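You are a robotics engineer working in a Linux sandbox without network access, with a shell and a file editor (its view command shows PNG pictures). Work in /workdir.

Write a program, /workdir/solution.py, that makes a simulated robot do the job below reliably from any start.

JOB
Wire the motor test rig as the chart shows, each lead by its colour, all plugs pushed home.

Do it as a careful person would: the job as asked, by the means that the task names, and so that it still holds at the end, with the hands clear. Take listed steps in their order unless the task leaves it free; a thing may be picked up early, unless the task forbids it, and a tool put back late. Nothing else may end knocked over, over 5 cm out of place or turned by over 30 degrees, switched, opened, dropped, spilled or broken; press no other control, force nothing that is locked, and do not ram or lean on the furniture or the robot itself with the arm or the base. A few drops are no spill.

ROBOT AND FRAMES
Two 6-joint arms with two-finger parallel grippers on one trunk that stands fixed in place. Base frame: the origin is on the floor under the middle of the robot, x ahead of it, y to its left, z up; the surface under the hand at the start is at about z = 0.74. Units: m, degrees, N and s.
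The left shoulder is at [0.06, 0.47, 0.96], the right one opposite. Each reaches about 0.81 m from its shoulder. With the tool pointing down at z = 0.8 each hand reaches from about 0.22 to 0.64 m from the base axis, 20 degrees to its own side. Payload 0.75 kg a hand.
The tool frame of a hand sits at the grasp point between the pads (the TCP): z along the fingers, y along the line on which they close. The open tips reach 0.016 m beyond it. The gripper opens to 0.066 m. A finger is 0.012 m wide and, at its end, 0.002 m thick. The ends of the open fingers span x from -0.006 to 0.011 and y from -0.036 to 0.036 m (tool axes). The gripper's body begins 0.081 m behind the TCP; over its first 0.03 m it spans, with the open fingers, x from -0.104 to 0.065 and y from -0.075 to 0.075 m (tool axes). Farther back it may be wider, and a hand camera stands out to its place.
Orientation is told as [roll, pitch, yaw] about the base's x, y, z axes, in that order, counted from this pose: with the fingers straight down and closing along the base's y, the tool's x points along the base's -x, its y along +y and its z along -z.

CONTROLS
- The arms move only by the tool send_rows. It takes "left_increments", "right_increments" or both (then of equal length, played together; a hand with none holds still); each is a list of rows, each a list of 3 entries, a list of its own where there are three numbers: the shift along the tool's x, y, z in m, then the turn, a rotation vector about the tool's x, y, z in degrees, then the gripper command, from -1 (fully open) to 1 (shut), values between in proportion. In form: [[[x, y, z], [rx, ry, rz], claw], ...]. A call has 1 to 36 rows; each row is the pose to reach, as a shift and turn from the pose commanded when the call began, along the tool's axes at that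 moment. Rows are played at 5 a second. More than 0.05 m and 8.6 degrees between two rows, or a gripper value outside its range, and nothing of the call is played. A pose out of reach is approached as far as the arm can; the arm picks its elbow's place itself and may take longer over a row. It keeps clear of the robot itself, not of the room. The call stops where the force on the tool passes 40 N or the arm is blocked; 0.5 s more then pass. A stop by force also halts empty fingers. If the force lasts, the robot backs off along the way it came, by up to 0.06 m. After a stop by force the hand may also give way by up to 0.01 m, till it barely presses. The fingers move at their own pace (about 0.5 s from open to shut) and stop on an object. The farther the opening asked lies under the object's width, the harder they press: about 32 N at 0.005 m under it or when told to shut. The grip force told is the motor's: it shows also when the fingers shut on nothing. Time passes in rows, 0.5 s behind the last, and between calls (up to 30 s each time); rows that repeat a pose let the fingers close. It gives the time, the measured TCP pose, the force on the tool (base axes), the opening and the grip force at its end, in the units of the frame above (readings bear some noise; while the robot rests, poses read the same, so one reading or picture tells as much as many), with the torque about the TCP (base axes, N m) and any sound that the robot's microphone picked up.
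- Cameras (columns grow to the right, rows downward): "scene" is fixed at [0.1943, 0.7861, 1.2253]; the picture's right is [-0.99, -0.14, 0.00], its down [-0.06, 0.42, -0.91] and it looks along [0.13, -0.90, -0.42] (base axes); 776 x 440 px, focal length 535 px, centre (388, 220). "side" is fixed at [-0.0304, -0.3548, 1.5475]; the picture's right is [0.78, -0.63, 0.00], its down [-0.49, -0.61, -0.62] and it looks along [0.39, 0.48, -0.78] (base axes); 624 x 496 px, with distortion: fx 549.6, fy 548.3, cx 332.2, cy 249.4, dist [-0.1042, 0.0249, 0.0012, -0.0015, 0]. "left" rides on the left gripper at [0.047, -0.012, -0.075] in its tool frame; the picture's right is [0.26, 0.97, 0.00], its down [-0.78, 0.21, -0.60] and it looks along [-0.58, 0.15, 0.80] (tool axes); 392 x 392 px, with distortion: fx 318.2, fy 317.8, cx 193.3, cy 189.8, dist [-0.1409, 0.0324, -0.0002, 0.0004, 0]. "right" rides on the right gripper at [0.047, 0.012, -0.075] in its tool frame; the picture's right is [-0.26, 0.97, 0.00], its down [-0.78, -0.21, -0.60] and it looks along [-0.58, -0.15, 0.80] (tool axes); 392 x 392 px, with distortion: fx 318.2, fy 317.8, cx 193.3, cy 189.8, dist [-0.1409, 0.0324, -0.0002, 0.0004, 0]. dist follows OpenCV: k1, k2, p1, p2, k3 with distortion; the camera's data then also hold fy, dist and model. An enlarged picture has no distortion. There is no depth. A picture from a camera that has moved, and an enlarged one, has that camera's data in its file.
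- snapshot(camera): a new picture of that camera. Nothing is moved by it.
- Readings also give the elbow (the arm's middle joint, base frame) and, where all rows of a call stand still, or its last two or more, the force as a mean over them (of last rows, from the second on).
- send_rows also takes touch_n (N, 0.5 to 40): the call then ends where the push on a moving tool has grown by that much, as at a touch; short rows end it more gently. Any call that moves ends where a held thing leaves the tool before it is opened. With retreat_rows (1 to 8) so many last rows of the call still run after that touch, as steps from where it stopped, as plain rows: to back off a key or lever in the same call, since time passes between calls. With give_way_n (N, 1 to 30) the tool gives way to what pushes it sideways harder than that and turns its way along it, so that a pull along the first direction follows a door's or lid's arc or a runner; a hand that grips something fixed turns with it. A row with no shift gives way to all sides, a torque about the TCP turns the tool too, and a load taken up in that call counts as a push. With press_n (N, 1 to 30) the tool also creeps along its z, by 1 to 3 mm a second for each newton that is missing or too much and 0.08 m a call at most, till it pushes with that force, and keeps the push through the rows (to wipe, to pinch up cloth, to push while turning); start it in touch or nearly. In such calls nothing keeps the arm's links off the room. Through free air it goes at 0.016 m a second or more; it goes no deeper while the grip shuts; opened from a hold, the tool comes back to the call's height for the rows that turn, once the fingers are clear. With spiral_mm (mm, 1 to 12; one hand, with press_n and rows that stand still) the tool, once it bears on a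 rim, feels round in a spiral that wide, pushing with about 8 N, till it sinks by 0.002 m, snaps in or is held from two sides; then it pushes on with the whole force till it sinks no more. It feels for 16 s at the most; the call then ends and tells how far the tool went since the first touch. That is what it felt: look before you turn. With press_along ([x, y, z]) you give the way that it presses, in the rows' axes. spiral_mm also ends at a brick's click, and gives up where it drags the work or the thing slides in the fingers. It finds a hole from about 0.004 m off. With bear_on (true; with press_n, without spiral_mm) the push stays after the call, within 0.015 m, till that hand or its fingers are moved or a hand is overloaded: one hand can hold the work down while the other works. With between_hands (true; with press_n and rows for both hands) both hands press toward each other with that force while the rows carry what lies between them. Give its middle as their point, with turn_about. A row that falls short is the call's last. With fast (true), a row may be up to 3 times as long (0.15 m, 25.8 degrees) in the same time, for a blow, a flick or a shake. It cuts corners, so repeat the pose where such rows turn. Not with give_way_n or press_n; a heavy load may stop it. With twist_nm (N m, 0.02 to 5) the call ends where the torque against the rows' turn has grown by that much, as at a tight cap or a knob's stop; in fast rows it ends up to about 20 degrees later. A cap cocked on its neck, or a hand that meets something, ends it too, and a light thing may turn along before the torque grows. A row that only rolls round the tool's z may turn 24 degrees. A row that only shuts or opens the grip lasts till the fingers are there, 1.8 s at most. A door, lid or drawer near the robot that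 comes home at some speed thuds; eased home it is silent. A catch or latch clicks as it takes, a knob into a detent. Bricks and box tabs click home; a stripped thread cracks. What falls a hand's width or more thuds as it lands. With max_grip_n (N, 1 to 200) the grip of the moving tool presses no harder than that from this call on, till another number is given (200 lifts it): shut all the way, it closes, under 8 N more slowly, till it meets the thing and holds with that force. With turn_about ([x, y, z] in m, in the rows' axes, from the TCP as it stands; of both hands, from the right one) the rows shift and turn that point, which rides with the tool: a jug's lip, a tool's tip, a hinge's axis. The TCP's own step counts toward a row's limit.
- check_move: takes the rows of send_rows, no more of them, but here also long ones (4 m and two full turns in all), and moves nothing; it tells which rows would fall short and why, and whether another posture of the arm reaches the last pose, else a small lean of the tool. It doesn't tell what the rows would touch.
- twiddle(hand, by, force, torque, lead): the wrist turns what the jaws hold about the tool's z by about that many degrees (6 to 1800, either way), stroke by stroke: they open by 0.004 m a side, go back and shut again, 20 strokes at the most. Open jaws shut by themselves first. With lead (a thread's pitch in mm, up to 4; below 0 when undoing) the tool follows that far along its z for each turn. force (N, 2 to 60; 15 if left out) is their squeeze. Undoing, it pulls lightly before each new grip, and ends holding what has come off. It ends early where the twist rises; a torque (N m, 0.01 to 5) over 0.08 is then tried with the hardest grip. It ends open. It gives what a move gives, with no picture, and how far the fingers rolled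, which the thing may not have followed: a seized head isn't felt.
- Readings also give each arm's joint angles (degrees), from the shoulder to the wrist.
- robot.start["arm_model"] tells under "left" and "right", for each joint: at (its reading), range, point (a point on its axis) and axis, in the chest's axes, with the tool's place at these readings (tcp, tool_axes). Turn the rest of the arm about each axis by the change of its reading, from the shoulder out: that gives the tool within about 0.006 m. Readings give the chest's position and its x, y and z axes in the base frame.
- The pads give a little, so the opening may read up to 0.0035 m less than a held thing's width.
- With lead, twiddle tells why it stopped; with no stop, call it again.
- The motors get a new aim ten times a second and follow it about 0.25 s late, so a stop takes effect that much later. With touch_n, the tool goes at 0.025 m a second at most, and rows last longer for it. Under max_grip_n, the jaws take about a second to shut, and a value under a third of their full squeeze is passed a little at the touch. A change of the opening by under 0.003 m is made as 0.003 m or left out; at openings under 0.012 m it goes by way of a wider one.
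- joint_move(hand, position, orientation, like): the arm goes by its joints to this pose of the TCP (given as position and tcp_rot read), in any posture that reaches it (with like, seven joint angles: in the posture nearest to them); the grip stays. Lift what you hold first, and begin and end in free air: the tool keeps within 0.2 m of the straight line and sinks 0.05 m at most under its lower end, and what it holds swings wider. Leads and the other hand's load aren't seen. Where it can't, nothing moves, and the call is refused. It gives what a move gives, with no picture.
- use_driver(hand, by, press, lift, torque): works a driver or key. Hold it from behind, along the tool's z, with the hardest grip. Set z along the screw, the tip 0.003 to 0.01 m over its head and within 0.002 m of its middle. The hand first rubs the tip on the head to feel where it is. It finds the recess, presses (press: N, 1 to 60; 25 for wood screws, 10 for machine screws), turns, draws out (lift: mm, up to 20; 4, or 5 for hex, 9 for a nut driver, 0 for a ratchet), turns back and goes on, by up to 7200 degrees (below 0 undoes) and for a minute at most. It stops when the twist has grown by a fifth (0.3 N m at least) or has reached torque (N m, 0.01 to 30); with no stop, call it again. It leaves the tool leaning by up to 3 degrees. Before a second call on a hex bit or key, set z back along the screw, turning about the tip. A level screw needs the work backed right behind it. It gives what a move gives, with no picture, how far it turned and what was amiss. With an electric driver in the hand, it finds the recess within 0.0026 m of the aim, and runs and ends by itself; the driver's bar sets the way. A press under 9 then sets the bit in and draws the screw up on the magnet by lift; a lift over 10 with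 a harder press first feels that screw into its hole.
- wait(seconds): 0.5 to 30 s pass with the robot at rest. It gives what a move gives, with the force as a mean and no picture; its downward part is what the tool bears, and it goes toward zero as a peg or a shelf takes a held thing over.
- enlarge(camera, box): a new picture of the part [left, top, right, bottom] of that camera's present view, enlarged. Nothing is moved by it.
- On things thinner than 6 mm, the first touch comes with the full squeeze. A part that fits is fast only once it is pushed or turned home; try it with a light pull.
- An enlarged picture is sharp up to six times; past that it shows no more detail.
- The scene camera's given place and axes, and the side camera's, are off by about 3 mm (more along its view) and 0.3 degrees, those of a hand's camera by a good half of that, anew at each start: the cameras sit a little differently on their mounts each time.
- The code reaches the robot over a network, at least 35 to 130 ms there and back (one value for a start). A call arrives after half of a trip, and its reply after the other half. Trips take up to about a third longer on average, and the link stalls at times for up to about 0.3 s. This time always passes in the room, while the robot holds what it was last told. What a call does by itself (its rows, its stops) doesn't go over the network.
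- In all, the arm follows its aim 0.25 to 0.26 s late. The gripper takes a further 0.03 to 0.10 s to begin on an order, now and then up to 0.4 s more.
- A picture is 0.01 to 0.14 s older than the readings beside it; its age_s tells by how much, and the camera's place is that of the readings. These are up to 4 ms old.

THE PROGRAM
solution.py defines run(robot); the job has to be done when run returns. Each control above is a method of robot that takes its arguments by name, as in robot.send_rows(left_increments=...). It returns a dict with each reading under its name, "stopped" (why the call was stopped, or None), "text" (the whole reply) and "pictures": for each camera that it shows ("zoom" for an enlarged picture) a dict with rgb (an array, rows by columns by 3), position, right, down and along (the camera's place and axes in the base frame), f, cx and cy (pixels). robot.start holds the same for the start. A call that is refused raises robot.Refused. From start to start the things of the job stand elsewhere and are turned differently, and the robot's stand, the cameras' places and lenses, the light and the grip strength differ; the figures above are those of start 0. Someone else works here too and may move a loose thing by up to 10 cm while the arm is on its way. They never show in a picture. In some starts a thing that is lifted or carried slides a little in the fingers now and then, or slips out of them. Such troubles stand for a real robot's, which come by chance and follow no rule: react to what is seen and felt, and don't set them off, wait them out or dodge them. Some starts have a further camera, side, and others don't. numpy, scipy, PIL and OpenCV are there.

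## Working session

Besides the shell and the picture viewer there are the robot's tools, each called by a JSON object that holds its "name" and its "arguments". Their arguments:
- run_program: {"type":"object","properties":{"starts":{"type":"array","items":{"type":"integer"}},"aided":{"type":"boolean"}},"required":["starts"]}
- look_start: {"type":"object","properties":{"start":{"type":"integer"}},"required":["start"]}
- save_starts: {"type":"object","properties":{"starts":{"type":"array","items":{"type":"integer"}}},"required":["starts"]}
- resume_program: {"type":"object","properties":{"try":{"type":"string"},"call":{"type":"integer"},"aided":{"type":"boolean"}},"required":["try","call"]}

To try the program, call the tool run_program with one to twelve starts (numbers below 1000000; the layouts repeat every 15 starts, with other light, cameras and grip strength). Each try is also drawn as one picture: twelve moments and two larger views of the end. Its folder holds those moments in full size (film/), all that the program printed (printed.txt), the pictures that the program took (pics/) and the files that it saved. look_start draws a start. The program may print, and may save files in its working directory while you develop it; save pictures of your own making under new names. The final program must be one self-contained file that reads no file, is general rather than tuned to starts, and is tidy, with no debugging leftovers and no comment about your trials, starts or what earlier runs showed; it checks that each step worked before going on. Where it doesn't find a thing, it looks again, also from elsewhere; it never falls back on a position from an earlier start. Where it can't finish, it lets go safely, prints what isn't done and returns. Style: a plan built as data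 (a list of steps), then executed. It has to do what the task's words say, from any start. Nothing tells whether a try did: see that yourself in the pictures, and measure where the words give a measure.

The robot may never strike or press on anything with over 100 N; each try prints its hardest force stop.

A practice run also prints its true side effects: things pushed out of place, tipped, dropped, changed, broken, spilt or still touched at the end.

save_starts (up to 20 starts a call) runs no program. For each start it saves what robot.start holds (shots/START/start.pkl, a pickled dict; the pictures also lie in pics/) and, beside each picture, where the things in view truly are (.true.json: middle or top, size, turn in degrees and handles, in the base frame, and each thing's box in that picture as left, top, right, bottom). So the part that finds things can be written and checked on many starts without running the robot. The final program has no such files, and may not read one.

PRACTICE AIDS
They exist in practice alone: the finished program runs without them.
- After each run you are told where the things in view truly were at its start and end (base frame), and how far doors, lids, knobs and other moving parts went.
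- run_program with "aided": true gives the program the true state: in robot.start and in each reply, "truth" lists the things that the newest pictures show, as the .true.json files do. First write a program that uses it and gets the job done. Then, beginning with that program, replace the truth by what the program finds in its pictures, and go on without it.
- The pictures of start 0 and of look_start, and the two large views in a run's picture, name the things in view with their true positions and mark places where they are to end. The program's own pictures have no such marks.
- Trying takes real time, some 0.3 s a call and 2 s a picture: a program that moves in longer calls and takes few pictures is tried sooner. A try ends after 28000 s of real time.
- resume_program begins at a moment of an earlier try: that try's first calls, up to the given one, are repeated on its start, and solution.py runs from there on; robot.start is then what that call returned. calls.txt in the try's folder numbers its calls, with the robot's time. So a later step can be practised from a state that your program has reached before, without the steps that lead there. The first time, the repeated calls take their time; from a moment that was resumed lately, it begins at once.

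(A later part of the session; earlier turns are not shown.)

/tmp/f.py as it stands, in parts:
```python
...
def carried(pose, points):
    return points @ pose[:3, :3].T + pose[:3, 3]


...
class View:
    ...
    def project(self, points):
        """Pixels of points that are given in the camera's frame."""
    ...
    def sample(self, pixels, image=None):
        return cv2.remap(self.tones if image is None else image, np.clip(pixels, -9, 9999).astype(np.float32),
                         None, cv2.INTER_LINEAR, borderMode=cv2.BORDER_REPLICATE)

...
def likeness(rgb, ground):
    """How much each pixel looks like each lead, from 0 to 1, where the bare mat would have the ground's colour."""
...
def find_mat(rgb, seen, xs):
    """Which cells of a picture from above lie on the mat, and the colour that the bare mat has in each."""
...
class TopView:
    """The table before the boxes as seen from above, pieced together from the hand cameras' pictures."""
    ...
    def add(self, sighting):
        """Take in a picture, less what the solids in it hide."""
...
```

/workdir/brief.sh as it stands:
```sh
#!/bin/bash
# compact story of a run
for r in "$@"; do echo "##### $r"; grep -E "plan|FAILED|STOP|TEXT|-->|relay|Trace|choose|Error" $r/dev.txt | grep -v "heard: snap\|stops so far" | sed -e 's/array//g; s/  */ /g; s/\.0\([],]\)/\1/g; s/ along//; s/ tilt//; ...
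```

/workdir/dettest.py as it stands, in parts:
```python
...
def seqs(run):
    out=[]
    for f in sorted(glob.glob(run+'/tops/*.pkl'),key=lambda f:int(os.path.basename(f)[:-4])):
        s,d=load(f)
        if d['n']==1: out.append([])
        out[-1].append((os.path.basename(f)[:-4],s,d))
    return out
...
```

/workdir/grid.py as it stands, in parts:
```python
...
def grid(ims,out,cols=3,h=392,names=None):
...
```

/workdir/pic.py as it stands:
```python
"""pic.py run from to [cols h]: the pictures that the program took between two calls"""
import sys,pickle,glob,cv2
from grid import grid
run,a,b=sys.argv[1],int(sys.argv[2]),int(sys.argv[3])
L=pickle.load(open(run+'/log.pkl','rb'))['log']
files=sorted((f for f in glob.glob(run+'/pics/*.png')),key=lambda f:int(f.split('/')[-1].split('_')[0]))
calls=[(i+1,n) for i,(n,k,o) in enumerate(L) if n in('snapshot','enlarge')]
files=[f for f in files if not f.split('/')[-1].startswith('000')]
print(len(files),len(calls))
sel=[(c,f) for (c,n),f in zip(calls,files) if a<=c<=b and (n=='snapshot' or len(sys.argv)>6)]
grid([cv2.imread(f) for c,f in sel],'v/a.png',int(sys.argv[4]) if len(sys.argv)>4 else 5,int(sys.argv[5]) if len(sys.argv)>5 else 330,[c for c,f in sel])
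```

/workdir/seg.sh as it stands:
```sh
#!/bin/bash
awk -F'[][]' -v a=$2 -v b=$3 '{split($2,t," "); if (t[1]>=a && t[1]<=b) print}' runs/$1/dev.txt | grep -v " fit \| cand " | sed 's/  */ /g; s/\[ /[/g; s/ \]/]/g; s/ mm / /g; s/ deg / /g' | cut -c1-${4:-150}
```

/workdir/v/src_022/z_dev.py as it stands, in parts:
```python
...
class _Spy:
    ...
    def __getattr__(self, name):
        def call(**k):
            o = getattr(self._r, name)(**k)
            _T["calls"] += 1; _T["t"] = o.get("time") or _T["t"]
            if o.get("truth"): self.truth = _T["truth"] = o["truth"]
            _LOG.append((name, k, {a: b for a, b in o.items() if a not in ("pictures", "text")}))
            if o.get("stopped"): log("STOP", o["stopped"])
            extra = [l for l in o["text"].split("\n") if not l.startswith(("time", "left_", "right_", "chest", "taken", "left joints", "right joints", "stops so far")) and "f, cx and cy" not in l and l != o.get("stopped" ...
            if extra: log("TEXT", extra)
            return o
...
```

```bash
cd /workdir; ./brief.sh runs/026_start128 runs/026_start121 runs/026_start131 | cut -c1-140; grep "seated" runs/026_start131/dev.txt | cut -c1-130
```

```text
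##### runs/026_start128

[ 38] plan blue black red yellow
[ 47] [-51.8 12.5] 13 8.5 right 30 -3 [0 0] [-24 0]
[ 47] [-40. -38.1] 13 6.8 right 30 -3 [0 0] [-36 0] --> M 2
[ 87] [-88.9 -56. ] 58 3.8 right 20 -3 [0 0] [12 0] --> OUT B
[128] [-80. 122.8] 25 9.6 left 30 -3
[128] [-57. 76.1] 26 7.5 left 30 -3 [0 0] [-24 0] --> 0 V
[201] [-61.3 94.1] -35 2.8 left 25 -3 [0 0] [-12 0] --> IN -
[239] [-69.1 220.5] 16 1.7 r[0.1 0 0] left 30 -8 [0 0] [-12 24]
[239] [-52.5 171.8] 18 8.3 left 30 -3 [0 0] [-24 0] --> IN +
[280] [-69.7 213.5] 43 5.4 left 30 -3 [0 0] [-12 24] --> +12 V
[295] STOP stopped in row 3 left hand: the force on the tool changed by as much as was asked; the commanded pose now lies on the r
[295] FAILED connect [red] the left arm was stopped
[297] STOP stopped in row 4 left hand: the force on the tool changed by as much as was asked; the commanded pose now lies on the r
[306] [-68.1 225. ] 43 4.3 left 35 -8 [0 0] [-12 12] --> +12 V
[321] STOP stopped in row 2 left hand: the force on the tool passed its limit at 59 N the readings are from after the stop; the co
[321] FAILED connect [red] the left arm was stopped
[328] STOP stopped in row 7 left hand: the force on the tool passed its limit at 40 N the readings are from after the stop; the co
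[329] STOP stopped in row 7 left hand: the force on the tool passed its limit at 42 N the readings are from after the stop; the co
[329] TEXT [heard: pop]
[335] [-78.2 232.2] 44 6.7 left 30 -8
[335] drag [-78.2 232.2] 44 6.2 left 10 -39 [0 0] [-24 12]
[354] [-94.1 238.5] 53 9.1 left 30 -3 --> +12 V
[398] [ -82. -206.7] -17 -3.2 r[7.6 0 0] right 30 2 [0 8] [0 12]
[398] [ -97.5 -256.2] -20 9.3 right 30 -3 --> OUT A
[436] [ -67.3 -260.8] -70 -3.9 right 10 -3 [0 0] [-12 -12] --> M 1
[454] FAILED connect [yellow] the plug sits badly in the fingers
[466] [ -79.6 -269.1] -68 1.4 right 15 -3 --> M 1
[546] STOP stopped in row 7 right hand: the arm was blocked; the commanded pose is now the measured one
[550] FAILED inspect [IN -] the plug in IN - stood out and was pushed again
[577] [-98.5 111. ] -55 3.9 left 20 -3 [0 0] [0 12] --> 0 V
##### runs/026_start121

[ 1] TEXT [head pan: [8.3 48.4]]
[ 3] TEXT [head pan: [8.3 48.4]]
[ 7] TEXT [head pan: [8.3 48.4]]
[ 9] TEXT [head pan: [8.3 48.4]]
[ 11] TEXT [head pan: [8.3 48.4]]
[ 13] TEXT [head pan: [8.3 48.4]]
[ 15] TEXT [head pan: [8.3 48.4]]
[ 16] TEXT [head pan: [8.3 48.4]]
[ 18] TEXT [head pan: [8.3 48.4]]
[ 20] TEXT [head pan: [8.3 48.4]]
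[ 22] TEXT [head pan: [8.3 48.4]]
[ 24] TEXT [head pan: [8.3 48.4]]
[ 25] TEXT [head pan: [8.3 48.4]]
[ 27] TEXT [head pan: [8.3 48.4]]
[ 29] TEXT [head pan: [8.3 48.4]]
[ 30] TEXT [head pan: [8.3 48.4]]
[ 32] TEXT [head pan: [8.3 48.4]]
[ 34] TEXT [head pan: [8.3 48.4]]
[ 36] TEXT [head pan: [8.3 48.4]]
[ 37] plan red black yellow blue
[ 38] TEXT [head pan: [8.3 48.4]]
[ 40] TEXT [head pan: [8.3 48.4]]
[ 42] TEXT [head pan: [8.3 48.4]]
[ 43] [-49.4 247.9] -22 0.1 left 15 -3 [0 0] [-24 0]
[ 43] [-69.8 199.7] -23 1.5 left 10 -3 --> IN +
[ 44] TEXT [head pan: [8.3 48.4]]
[ 47] TEXT [head pan: [8.3 48.4]]
[ 48] TEXT [head pan: [8.3 48.4]]
[ 49] TEXT [head pan: [8.3 48.4]]
[ 52] TEXT [head pan: [8.3 48.4]]
[ 53] TEXT [head pan: [8.3 48.4]]
[ 54] TEXT [head pan: [8.3 48.4]]
[ 55] TEXT [head pan: [8.3 48.4]]
[ 56] TEXT [head pan: [8.3 48.4]]
[ 58] TEXT [head pan: [8.3 48.4]]
[ 61] TEXT [head pan: [8.3 48.4]]
[ 64] TEXT [head pan: [8.3 48.4]]
[ 67] TEXT [head pan: [8.3 48.4]]
[ 68] TEXT [head pan: [8.3 48.4]]
[ 69] TEXT [head pan: [8.3 48.4]]
[ 70] TEXT [head pan: [8.3 48.4]]
[ 71] TEXT [head pan: [8.3 48.4]]
[ 73] TEXT [head pan: [8.3 48.4]]
[ 74] TEXT [head pan: [8.3 48.4]]
[ 75] TEXT [head pan: [8.3 48.4]]
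[ 76] TEXT [head pan: [8.3 48.4]]
[ 77] TEXT [head pan: [8.3 48.4]]
[ 79] TEXT [head pan: [8.3 48.4]]
[ 81] TEXT [head pan: [8.3 48.4]]
[ 82] [-60.5 218. ] 42 3.3 left 20 -3 [0 0] [-12 0] --> +12 V
[ 83] TEXT [head pan: [8.3 48.4]]
[ 86] TEXT [head pan: [8.3 48.4]]
[ 87] TEXT [head pan: [8.3 48.4]]
[ 88] TEXT [head pan: [8.3 48.4]]
[ 91] TEXT [head pan: [8.3 48.4]]
[ 92] TEXT [head pan: [8.3 48.4]]
[ 93] TEXT [head pan: [8.3 48.4]]
[ 94] TEXT [head pan: [8.3 48.4]]
[ 96] TEXT [head pan: [8.3 48.4]]
[ 99] TEXT [head pan: [8.3 48.4]]
[102] TEXT [head pan: [8.3 48.4]]
[105] TEXT [head pan: [8.3 48.4]]
[106] TEXT [head pan: [8.3 48.4]]
[107] TEXT [head pan: [8.3 48.4]]
[108] TEXT [head pan: [8.3 48.4]]
[109] TEXT [head pan: [8.3 48.4]]
[111] TEXT [head pan: [8.3 48.4]]
[112] TEXT [head pan: [8.3 48.4]]
[113] TEXT [head pan: [8.3 48.4]]
[114] TEXT [head pan: [8.3 48.4]]
[115] TEXT [head pan: [8.3 48.4]]
[116] TEXT [head pan: [8.3 48.4]]
[118] TEXT [head pan: [8.3 48.4]]
[120] TEXT [head pan: [8.3 48.4]]
[122] TEXT [head pan: [8.3 48.4]]
[124] TEXT [head pan: [8.3 48.4]]
[125] [-33. 116.5] -11 1.2 left 15 -3 [0 0] [-48 0]
[125] [-44.5 65.9] -11 -32.2 r[18.5 14 0] left 20 -3 [0 8] [-36 24] --> 0 V
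[126] TEXT [head pan: [8.3 48.4]]
[129] TEXT [head pan: [8.3 48.4]]
[130] TEXT [head pan: [8.3 48.4]]
[131] TEXT [head pan: [8.3 48.4]]
[132] TEXT [head pan: [8.3 48.4]]
[135] TEXT [head pan: [8.3 48.4]]
[136] TEXT [head pan: [8.3 48.4]]
[137] TEXT [head pan: [8.3 48.4]]
[138] TEXT [head pan: [8.3 48.4]]
[140] TEXT [head pan: [8.3 48.4]]
[143] TEXT [head pan: [8.3 48.4]]
[146] TEXT [head pan: [8.3 48.4]]
[149] TEXT [head pan: [8.3 48.4]]
[150] TEXT [head pan: [8.3 48.4]]
[151] TEXT [head pan: [8.3 48.4]]
[152] TEXT [head pan: [8.3 48.4]]
[153] TEXT [head pan: [8.3 48.4]]
[154] TEXT [head pan: [8.3 48.4]]
[155] TEXT [head pan: [8.3 48.4]]
[156] TEXT [head pan: [8.3 48.4]]
[158] TEXT [head pan: [8.3 48.4]]
[159] TEXT [head pan: [8.3 48.4]]
[160] TEXT [head pan: [8.3 48.4]]
[161] TEXT [head pan: [8.3 48.4]]
[162] TEXT [head pan: [8.3 48.4]]
[164] TEXT [head pan: [8.3 48.4]]
[166] TEXT [head pan: [8.3 48.4]]
[168] TEXT [head pan: [8.3 48.4]]
[170] TEXT [head pan: [8.3 48.4]]
[172] TEXT [head pan: [8.3 48.4]]
[173] TEXT [head pan: [8.3 48.4]]
[174] [-29.7 64.5] -22 None
[174] drag [-29.7 64.5] -22 -8.8 r[6 0 0] left 10 -53 [0 8] [-36 60]
[175] TEXT [head pan: [8.3 48.4]]
[176] TEXT [head pan: [8.3 48.4]]
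[177] TEXT [head pan: [8.3 48.4]]
[178] TEXT [head pan: [8.3 48.4]]
[179] TEXT [head pan: [8.3 48.4]]
[180] TEXT [head pan: [8.3 48.4]]
[181] TEXT [head pan: [8.3 48.4]]
[182] TEXT [head pan: [8.3 48.4]]
[182] FAILED connect [black] the fingers closed on nothing
[183] TEXT [head pan: [8.3 48.4]]
[184] TEXT [head pan: [8.3 48.4]]
[185] TEXT [head pan: [8.3 48.4]]
[187] TEXT [head pan: [8.3 48.4]]
[189] TEXT [head pan: [8.3 48.4]]
[191] TEXT [head pan: [8.3 48.4]]
[193] TEXT [head pan: [8.3 48.4]]
[194] [-37.9 53.7] -41 None
[194] drag [-37.9 53.7] -41 -3.3 r[0 0 0.4] left 10 -53 [0 0] [-36 60]
[195] TEXT [head pan: [8.3 48.4]]
[196] TEXT [head pan: [8.3 48.4]]
[197] TEXT [head pan: [8.3 48.4]]
[198] TEXT [head pan: [8.3 48.4]]
[199] TEXT [head pan: [8.3 48.4]]
[200] TEXT [head pan: [8.3 48.4]]
[201] TEXT [head pan: [8.3 48.4]]
[202] TEXT [head pan: [8.3 48.4]]
[203] TEXT [head pan: [8.3 48.4]]
[204] TEXT [head pan: [8.3 48.4]]
[205] TEXT [head pan: [8.3 48.4]]
[206] TEXT [head pan: [8.3 48.4]]
[207] TEXT [head pan: [8.3 48.4]]
[208] TEXT [head pan: [8.3 48.4]]
[210] TEXT [head pan: [8.3 48.4]]
[212] TEXT [head pan: [8.3 48.4]]
[213] [-77.4 107.4] -40 -0.3 left 15 -3 --> IN -
[214] TEXT [head pan: [8.3 48.4]]
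[217] TEXT [head pan: [8.3 48.4]]
[218] TEXT [head pan: [8.3 48.4]]
[219] TEXT [head pan: [8.3 48.4]]
[222] TEXT [head pan: [8.3 48.4]]
[223] TEXT [head pan: [8.3 48.4]]
[224] TEXT [head pan: [8.3 48.4]]
[225] TEXT [head pan: [8.3 48.4]]
[227] TEXT [head pan: [8.3 48.4]]
[230] TEXT [head pan: [8.3 48.4]]
[233] TEXT [head pan: [8.3 48.4]]
[236] TEXT [head pan: [8.3 48.4]]
[237] TEXT [head pan: [8.3 48.4]]
[238] TEXT [head pan: [8.3 48.4]]
[239] TEXT [head pan: [8.3 48.4]]
[240] TEXT [head pan: [8.3 48.4]]
[242] TEXT [head pan: [8.3 48.4]]
[243] TEXT [head pan: [8.3 48.4]]
[244] TEXT [head pan: [8.3 48.4]]
[245] TEXT [head pan: [8.3 48.4]]
[246] TEXT [head pan: [8.3 48.4]]
[247] [-147.7 -133.7] 25 5.5 left 15 -3
[247] [-125.5 -181.4] 24 9.0 right 30 -3 --> OUT A
[248] TEXT [head pan: [8.3 48.4]]
[251] TEXT [head pan: [8.3 48.4]]
[252] TEXT [head pan: [8.3 48.4]]
[253] TEXT [head pan: [8.3 48.4]]
[254] TEXT [head pan: [8.3 48.4]]
[257] TEXT [head pan: [8.3 48.4]]
[258] TEXT [head pan: [8.3 48.4]]
[259] TEXT [head pan: [8.3 48.4]]
[260] TEXT [head pan: [8.3 48.4]]
[262] TEXT [head pan: [8.3 48.4]]
[265] TEXT [head pan: [8.3 48.4]]
[268] TEXT [head pan: [8.3 48.4]]
[271] TEXT [head pan: [8.3 48.4]]
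[272] TEXT [head pan: [8.3 48.4]]
[273] TEXT [head pan: [8.3 48.4]]
[274] TEXT [head pan: [8.3 48.4]]
[275] TEXT [head pan: [8.3 48.4]]
[277] TEXT [head pan: [8.3 48.4]]
[278] TEXT [head pan: [8.3 48.4]]
[279] TEXT [head pan: [8.3 48.4]]
[280] TEXT [head pan: [8.3 48.4]]
[281] TEXT [head pan: [8.3 48.4]]
[282] TEXT [head pan: [8.3 48.4]]
[284] TEXT [head pan: [8.3 48.4]]
[285] TEXT [head pan: [8.3 48.4]]
[286] TEXT [head pan: [8.3 48.4]]
[288] TEXT [head pan: [8.3 48.4]]
[289] TEXT [head pan: [8.3 48.4]]
[290] [-124.8 -162.6] -62 -0.9 right 15 -3 [0 0] [0 12] --> M 1
[291] TEXT [head pan: [8.3 48.4]]
[292] TEXT [head pan: [8.3 48.4]]
[295] TEXT [head pan: [8.3 48.4]]
[296] TEXT [head pan: [8.3 48.4]]
[297] TEXT [head pan: [8.3 48.4]]
[298] TEXT [head pan: [8.3 48.4]]
[299] TEXT [head pan: [8.3 48.4]]
[302] TEXT [head pan: [8.3 48.4]]
[303] TEXT [head pan: [8.3 48.4]]
[304] TEXT [head pan: [8.3 48.4]]
[305] TEXT [head pan: [8.3 48.4]]
[307] TEXT [head pan: [8.3 48.4]]
[310] TEXT [head pan: [8.3 48.4]]
[313] TEXT [head pan: [8.3 48.4]]
[316] TEXT [head pan: [8.3 48.4]]
[317] TEXT [head pan: [8.3 48.4]]
[318] TEXT [head pan: [8.3 48.4]]
[319] TEXT [head pan: [8.3 48.4]]
[320] TEXT [head pan: [8.3 48.4]]
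[321] TEXT [head pan: [8.3 48.4]]
[323] TEXT [head pan: [8.3 48.4]]
[324] TEXT [head pan: [8.3 48.4]]
[325] TEXT [head pan: [8.3 48.4]]
[326] TEXT [head pan: [8.3 48.4]]
[327] TEXT [head pan: [8.3 48.4]]
[328] TEXT [head pan: [8.3 48.4]]
[330] TEXT [head pan: [8.3 48.4]]
[332] TEXT [head pan: [8.3 48.4]]
[333] [-122.2 7. ] 5 9.8 left 30 -3
[333] [-116.8 -45.6] 5 -10.0 right 35 -8 [0 0] [-36 0] --> OUT B
[334] TEXT [head pan: [8.3 48.4]]
[337] TEXT [head pan: [8.3 48.4]]
[338] TEXT [head pan: [8.3 48.4]]
[339] TEXT [head pan: [8.3 48.4]]
[340] TEXT [head pan: [8.3 48.4]]
[343] TEXT [head pan: [8.3 48.4]]
[344] TEXT [head pan: [8.3 48.4]]
[345] TEXT [head pan: [8.3 48.4]]
[346] TEXT [head pan: [8.3 48.4]]
[348] TEXT [head pan: [8.3 48.4]]
[351] TEXT [head pan: [8.3 48.4]]
[354] TEXT [head pan: [8.3 48.4]]
[357] TEXT [head pan: [8.3 48.4]]
[358] TEXT [head pan: [8.3 48.4]]
[359] TEXT [head pan: [8.3 48.4]]
[360] TEXT [head pan: [8.3 48.4]]
[361] TEXT [head pan: [8.3 48.4]]
[362] TEXT [head pan: [8.3 48.4]]
[364] TEXT [head pan: [8.3 48.4]]
[365] TEXT [head pan: [8.3 48.4]]
[366] TEXT [head pan: [8.3 48.4]]
[367] TEXT [head pan: [8.3 48.4]]
[368] TEXT [head pan: [8.3 48.4]]
[370] TEXT [head pan: [8.3 48.4]]
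[372] TEXT [head pan: [8.3 48.4]]
[374] TEXT [head pan: [8.3 48.4]]
[376] TEXT [head pan: [8.3 48.4]]
[378] TEXT [head pan: [8.3 48.4]]
[379] [-33.5 -72. ] 20 -24.1 r[14.8 0 0] right 40 -3 [0 -16] [-36 -24]
[379] drag [-33.5 -72. ] 20 3.5 r[0 0 1.5] left 10 -53 [0 0] [-36 -24]
[380] TEXT [head pan: [8.3 48.4]]
[381] TEXT [head pan: [8.3 48.4]]
[382] TEXT [head pan: [8.3 48.4]]
[383] TEXT [head pan: [8.3 48.4]]
[384] TEXT [head pan: [8.3 48.4]]
[385] TEXT [head pan: [8.3 48.4]]
[386] TEXT [head pan: [8.3 48.4]]
[387] TEXT [head pan: [8.3 48.4]]
[388] TEXT [head pan: [8.3 48.4]]
[389] TEXT [head pan: [8.3 48.4]]
[390] TEXT [head pan: [8.3 48.4]]
[391] TEXT [head pan: [8.3 48.4]]
[392] TEXT [head pan: [8.3 48.4]]
[394] TEXT [head pan: [8.3 48.4]]
[396] TEXT [head pan: [8.3 48.4]]
[397] TEXT [head pan: [8.3 48.4]]
[398] [ -43.2 -104.2] 1 -1.0 right 30 -3 [0 0] [-36 0] --> M 2
[399] TEXT [head pan: [8.3 48.4]]
[400] TEXT [head pan: [8.3 48.4]]
[403] TEXT [head pan: [8.3 48.4]]
[404] TEXT [head pan: [8.3 48.4]]
[405] TEXT [head pan: [8.3 48.4]]
[406] TEXT [head pan: [8.3 48.4]]
[409] TEXT [head pan: [8.3 48.4]]
[410] TEXT [head pan: [8.3 48.4]]
[411] TEXT [head pan: [8.3 48.4]]
[412] TEXT [head pan: [8.3 48.4]]
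[413] TEXT [head pan: [8.3 48.4]]
[415] TEXT [head pan: [8.3 48.4]]
[418] TEXT [head pan: [8.3 48.4]]
[421] TEXT [head pan: [8.3 48.4]]
[424] TEXT [head pan: [8.3 48.4]]
[425] TEXT [head pan: [8.3 48.4]]
[426] TEXT [head pan: [8.3 48.4]]
[427] TEXT [head pan: [8.3 48.4]]
[428] TEXT [head pan: [8.3 48.4]]
[430] TEXT [head pan: [8.3 48.4]]
[431] TEXT [head pan: [8.3 48.4]]
[432] TEXT [head pan: [8.3 48.4]]
[433] TEXT [head pan: [8.3 48.4]]
[434] TEXT [head pan: [8.3 48.4]]
[437] TEXT [head pan: [8.3 48.4]]
[438] TEXT [head pan: [8.3 48.4]]
[441] TEXT [head pan: [8.3 48.4]]
[442] TEXT [head pan: [8.3 48.4]]
[445] TEXT [head pan: [8.3 48.4]]
[448] TEXT [head pan: [8.3 48.4]]
[451] TEXT [head pan: [8.3 48.4]]
[454] TEXT [head pan: [8.3 48.4]]
[457] TEXT [head pan: [8.3 48.4]]
[460] TEXT [head pan: [8.3 48.4]]
##### runs/026_start131

[ 36] plan red black yellow blue
[ 42] [-63.3 278.3] -4 7.3 left 25 -3 [0 0] [-12 0]
[ 42] [-66.3 226.1] -3 7.7 left 30 -3 [0 0] [-12 0] --> IN +
[ 97] [-80.9 231.3] 52 9.1 left 30 -3 --> +12 V
[137] [-92.5 121.4] -3 7.8 left 30 -3
[137] [-110.9 66.3] -5 0.7 r[1.4 0 0] right 20 2 [0 0] [12 -12] --> 0 V
[182] [-65.2 40.6] -50 -38.1 r[25.9 0 0] left 30 -8 [-16 0] [-36 36]
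[182] drag [-65.2 40.6] -50 -3.3 r[3.6 0 4] left 10 -39 [0 0] [-48 36]
[205] [-73.3 45.5] -48 -21.4 r[14 0 0] left 30 -8 [-8 0] [-36 24]
[205] drag [-73.3 45.5] -48 1.1 r[0 0 4.5] left 10 -39 [0 0] [-24 24]
[228] [-76.7 46.5] -46 -20.4 r[14 0 0] left 35 -8 [0 8] [0 12] --> IN -
[269] [ -45.8 -171.2] 8 4.0 right 20 -3 [0 0] [-24 12]
[269] [ -39.8 -223.5] 6 0.3 right 15 -3 [0 0] [-36 0] --> OUT A
[308] [ -64.2 -183.5] -46 6.6 right 30 -3 [0 0] [-12 0] --> M 1
[349] [-68. 22.8] -28 -4.5 r[6 0 0] right 30 -8 [-8 0] [-12 -12]
[349] [-88. -24.9] -31 6.0 right 25 -3 [0 0] [-12 24] --> M 2
[388] [-110.9 -45.9] 51 -31.2 r[26 0 0] right 20 -3 [0 0] [0 12]
[388] drag [-110.9 -45.9] 51 -1.9 r[0 0 4] right 10 -93 [0 0] [48 -48]
[405] [-153.9 -102.8] 90 -38.1 r[26 0 0.2] right 25 -3 [0 0] [-12 -36]
[405] drag [-153.9 -102.8] 90 3.0 right 10 -39 [0 0] [12 72]
[426] [-136.9 -33.7] 84 7.5 right 30 -3 --> OUT B
[435] FAILED connect [blue] the right hand is held up
[445] [-137.3 -34.2] 84 7.0 right 25 -3 --> OUT B
[482   794s]   seated M 2 0.93 [-0.5  0.1  0. ] mm [ 1.4 -0.3 -0.1] deg blue 
[485   797s]   seated M 1 0.96 [-0.4  0.1  0. ] mm [ 1.7  0.  -0.3] deg yellow 
[488   801s]   seated OUT B 0.97 [-0.2  0.1  0. ] mm [ 1.9  0.1 -0.3] deg blue 
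[491   804s]   seated OUT A 0.98 [-0.4 -0.   0. ] mm [ 1.7 -0.1  0.2] deg yellow 
[494   808s]   seated IN - 0.96 [0.  0.1 0. ] mm [ 2.  -0.4 -0.4] deg black 
[497   811s]   seated IN + 0.96 [-0.1  0.2  0. ] mm [ 2.7 -0.5 -0.2] deg red 
[502   821s]   seated +12 V 0.90 [-0.   0.5  0.1] mm [ 2.2 -0.7  0.1] deg red 
[505   824s]   seated 0 V 0.93 [ 0.1 -0.3 -0. ] mm [ 0.4 -0.5  0.1] deg black 
```

```bash
cd /workdir && sed -i 's/grep -v "heard: snap\\|stops so far"/grep -v "heard: snap\\|stops so far\\|head pan"/' brief.sh && sed -i 's/"stops so far"))/"stops so far", "head "))/' src/z_dev.py && sed -i 's/grep -v " fit \\| cand "/grep -v " fit \\| cand \\|head pan"/' seg.sh && ./seg.sh 026_start128 288 331 165 | sed 's/stopped in row//; s/the readings are.*//; s/the commanded.*//'; python3 pic.py runs/026_start128 283 334 6 330
```

```text
[289 434s] lying 0.96 [4.9 4.1 -1.1] [-1. 1. 4.] z 4.9 
[290 435s] go left [-69.9 213.2 19.6] miss [-0.3 0.7 -2.6] [0.3 0.2 0.] [51. 39. 98. -37. 56. 128.] [-2.5 2.7 5.6]
[291 437s] width 0.011
[292 438s] go left [-69. 212.3 26.1] miss [0.3 -0.4 3.1] [-0.3 -0.2 0.1] [51. 39. 98. -36. 57. 128.] [0.3 -2.6 -0.3]
[293 442s] go left [-81. 236.3 52.1] miss [-3.9 4.3 -2.5] [0.9 0.4 0.7] [50. 32. 105. -37. 56. 127.] [4. -4.1 -4.8]
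[294 442s] held 0.92 [1.3 -0.5 -2.1] [-0.8 -0.9 -1.9] 
[295 444s] STOP  3 (left hand): the force on the tool changed by as much as was asked; 
[295 444s] FAILED connect ['red'] the left arm was stopped
[296 445s] go left [-74.5 231.6 69.3] miss [0. 0. 0.1] [0. -0. -0.] [50. 30. 104. -36. 58. 123.] [4.4 -0.9 -5.9]
[297 447s] STOP  4 (left hand): the force on the tool changed by as much as was asked; 
[299 451s] go left [-93.9 212. 123.4] miss [2.4 -1.3 3.6] [-0.6 -0.4 0.6] [53. 25. 100. -31. 68. 121.] [-0.6 0.3 -2.1]
[300 455s] === connect red ['+12 V']
[301 458s] go left [-170. 213.5 170.] miss [-0.6 -6.1 1.4] [-0.4 -0.2 0.1] [43. 11. 107. 8. 72. 43.] [-1.4 1.5 0.2]
[303 460s] go left [-190. 295. 170.] miss [-0.3 4.5 2.4] [-0.2 -0.3 -0.1] [36. 1. 121. 7. 69. 37.] [2. -1.7 -0.3]
[305 463s] go left [-120. 165. 170.] miss [0.4 -2.9 -4.6] [0.2 -0. 0.] [44. 23. 88. 8. 79. 45.] [-3. 2.9 -0.5]
[306 463s] choose [-68.1 225.] 43 ('4.3 r[0.0, 0.0, 0.0] left tilt 35 along -8', [0.0, 0.0], [-12.0, 12.0])
[306 463s] --> +12 V
[307 468s] go left [-104.4 191. 69.7] miss [-4. -2.5 1.1] [-0.2 0. -0.3] [58. 33. 101. -40. 63. 129.] [-0.8 0.2 1.]
[309 468s] lying 0.87 [1.2 1.6 -1.4] [0. 0. -1.3] z 4.6 
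[311 472s] go left [-78.4 216.5 32.1] miss [1.7 3.3 -2.8] [0. 0. 0.4] [54. 37. 103. -44. 56. 130.] [1. -0.7 1.3]
[312 474s] go left [-78.4 216.5 32.1] miss [0.3 0.1 -0.3] [0.1 -0.1 0.3] [54. 37. 103. -45. 56. 131.] [0.2 -1.5 1.7]
[315 475s] lying 0.94 [0.7 0.7 0.4] [0. 0. 0.4] z 5.0 
[316 477s] go left [-77.6 217.1 19.5] miss [-0.5 2. -0.8] [0.2 0.1 0.] [54. 39. 102. -45. 55. 132.] [-0.4 0.8 1.1]
[317 478s] width 0.0108
[318 479s] go left [-76.9 215.1 24.2] miss [0.5 -0.9 2.2] [-0.2 -0. -0.3] [54. 39. 102. -45. 56. 132.] [0.9 -1.1 -2.3]
[319 483s] go left [-88.9 227.1 50.2] miss [-2.7 2.3 -2.] [0.6 0.4 0.2] [54. 32. 107. -44. 56. 131.] [3.6 -4.4 -3.]
[320 483s] held 0.80 [0.6 0.2 -1.1] [-0.2 0.5 -0.2] 
[321 485s] STOP  2 (left hand): the force on the tool passed its limit at 59 N (
[321 485s] FAILED connect ['red'] the left arm was stopped
[322 486s] go left [-89.1 220.8 63.8] miss [-0.2 0. -0.] [0.1 0.1 0.1] [55. 31. 106. -43. 58. 128.] [0.1 -1.2 -0.3]
[323 489s] go left [-90. 228.3 55.4] miss [-0.7 3.2 -1.7] [0.6 0.3 0.1] [54. 32. 107. -44. 57. 131.] [0.7 -3.7 0.9]
[324 491s] go left [-90. 228.3 22.4] miss [-1.7 2.8 0.4] [0.2 0.3 0.5] [54. 37. 106. -47. 54. 135.] [0. -2.5 2.3]
[326 495s] go left [-112.8 200.1 71.3] miss [-13.2 -14.8 1.8] [-0.7 0.2 -1.4] [57. 31. 105. -42. 62. 131.] [9.8 -0.1 -6.1]
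[328 498s] STOP  7 (left hand): the force on the tool passed its limit at 40 N (
[329 500s] STOP  7 (left hand): the force on the tool passed its limit at 42 N (
[329 500s] TEXT ['heard: pop']
[329 500s] === connect red ['+12 V']
[330 504s] go left [-170. 225. 170.] miss [2.7 6.6 2.] [0.3 0.2 0.9] [44. 10. 108. 8. 71. 43.] [-2. 1.8 -1.]
237 237
```

View /workdir/v/a.png

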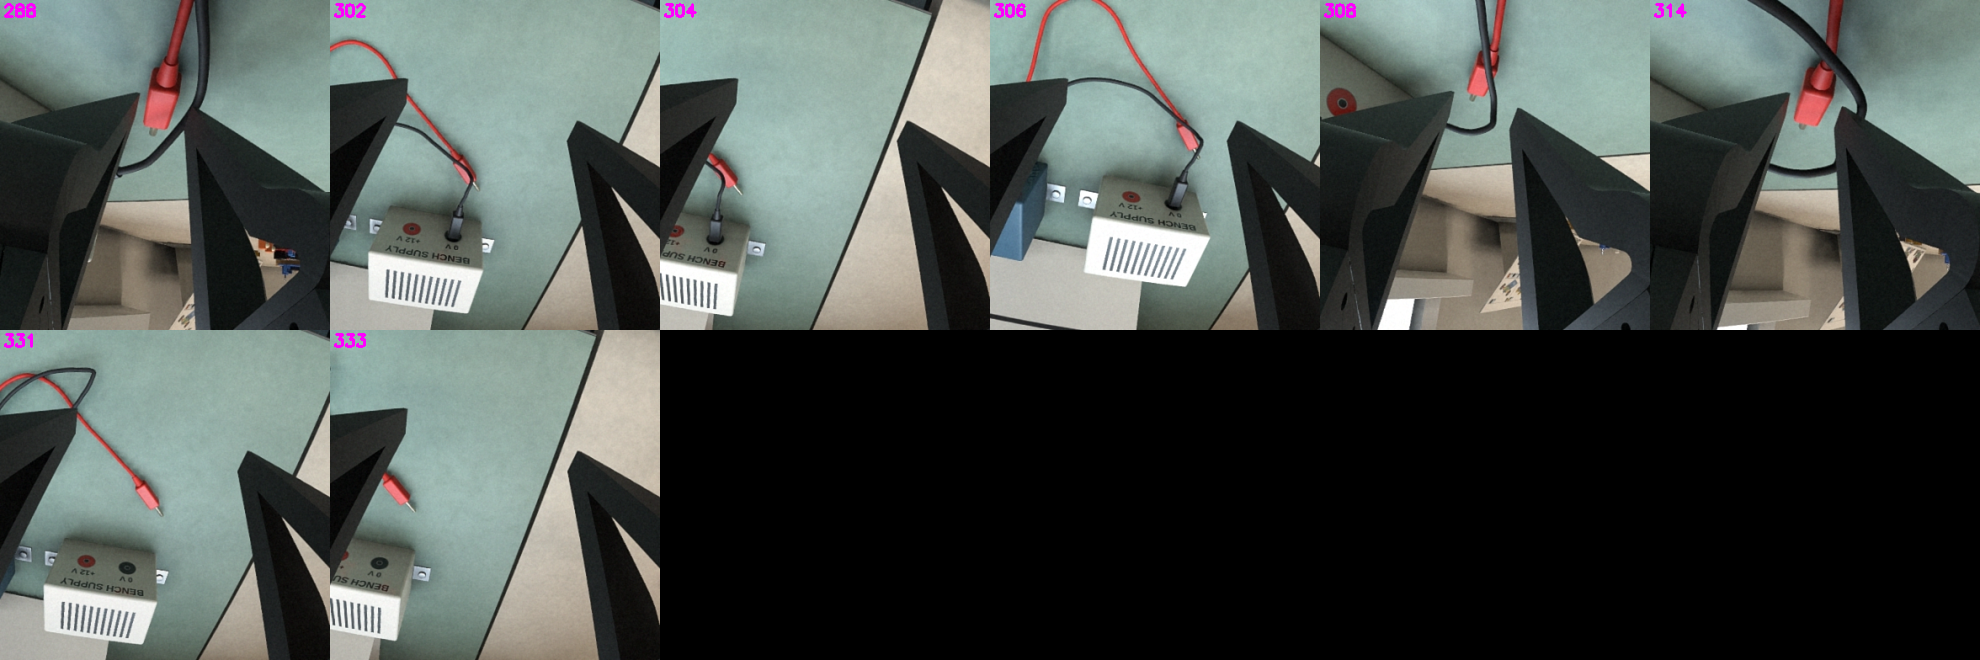

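```bash
cd /workdir && cat > blk.py <<'EOF'
"""blk.py run:call:x:y ... : per layer the warped picture, black likeness and wide map around a place"""
from dettest import *
rows=[]
for arg in sys.argv[1:]:
    run,call,x,y=arg.split(':'); x,y=float(x)/1e3,float(y)/1e3
    seq=[q for q in seqs('runs/'+run) if any(int(n)==int(call) for n,_,_ in q)][0]
    top=TopView()
    for n,s,d in seq[-3:]:
        top.add(s); view,camera,solids=s; L=top.layers[-1]
        pts=carried(inv(camera),top.points); px=view.project(pts)
        rgb=view.sample(px,cv2.GaussianBlur(view.rgb,(0,0),0.7)); seen=L.seen>0
        mat,ground=find_mat(rgb,seen,top.points[0,:,0]); like=likeness(np.where(mat[...,None],rgb,ground),ground)['black']
        i,j=((np.array([x,y])-top.CORNER)/top.CELL).astype(int)
        cut=lambda a:np.ascontiguousarray(np.pad(a,((50,50),(50,50),(0,0)))[j+50-32:j+50+32,i+50-32:i+50+32].transpose(1,0,2)[::-1,::-1])
        m=np.dstack([L.wide['black'],like*mat,(1-L.seen)*.4])*255
        rows+= [cut(rgb[...,::-1]),cut(m.astype(np.uint8))]
grid(rows,'v/a.png',6,300)
EOF
python3 blk.py 026_start128:280:-70:213 026_start128:306:-68:225 025_start107:115:-44:221
```

```text
(no output)
```

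View /workdir/v/a.png

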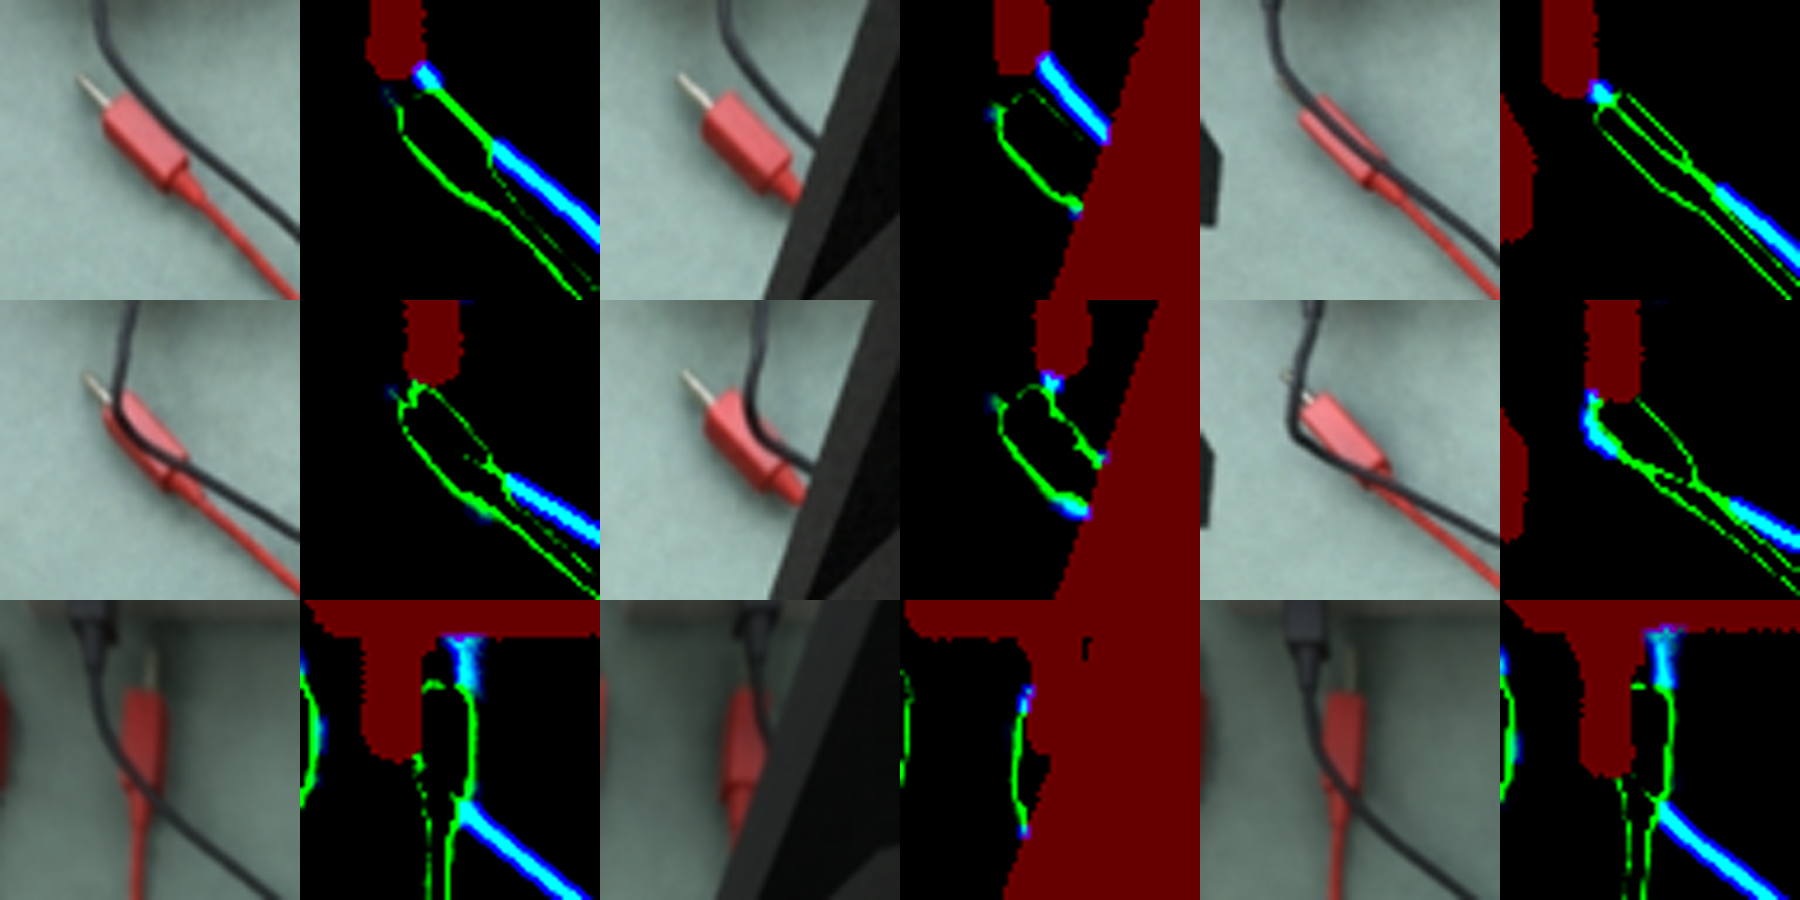

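```bash
cd /workdir && sed -i "s/like=likeness(np.where(mat\[...,None\],rgb,ground),ground)\['black'\]/ratio=(rgb+10.)\/(ground+10.); like=ramp(np.log((ground.max(-1)+10.)\/(rgb.max(-1)+10.)),.4,.6)*ramp(np.ptp(rgb\/(ground+1.),axis=-1),.4,.3)/" blk.py && sed -i 's/grid(rows,.*/grid(rows,"v\/a.png",12,165)/' blk.py && python3 blk.py 026_start128:280:-70:213 026_start128:306:-68:225 025_start107:115:-44:221 025_start118:347:-60:50 025_start118:347:-66:-7 025_start116:128:-66:226 025_start116:286:-70:20 025_start112:315:-75:58 025_start113:235:-67:214 025_start107:367:-86:15 025_start113:306:-81:-206 026_start131:349:-70:10
```

```text
(no output)
```

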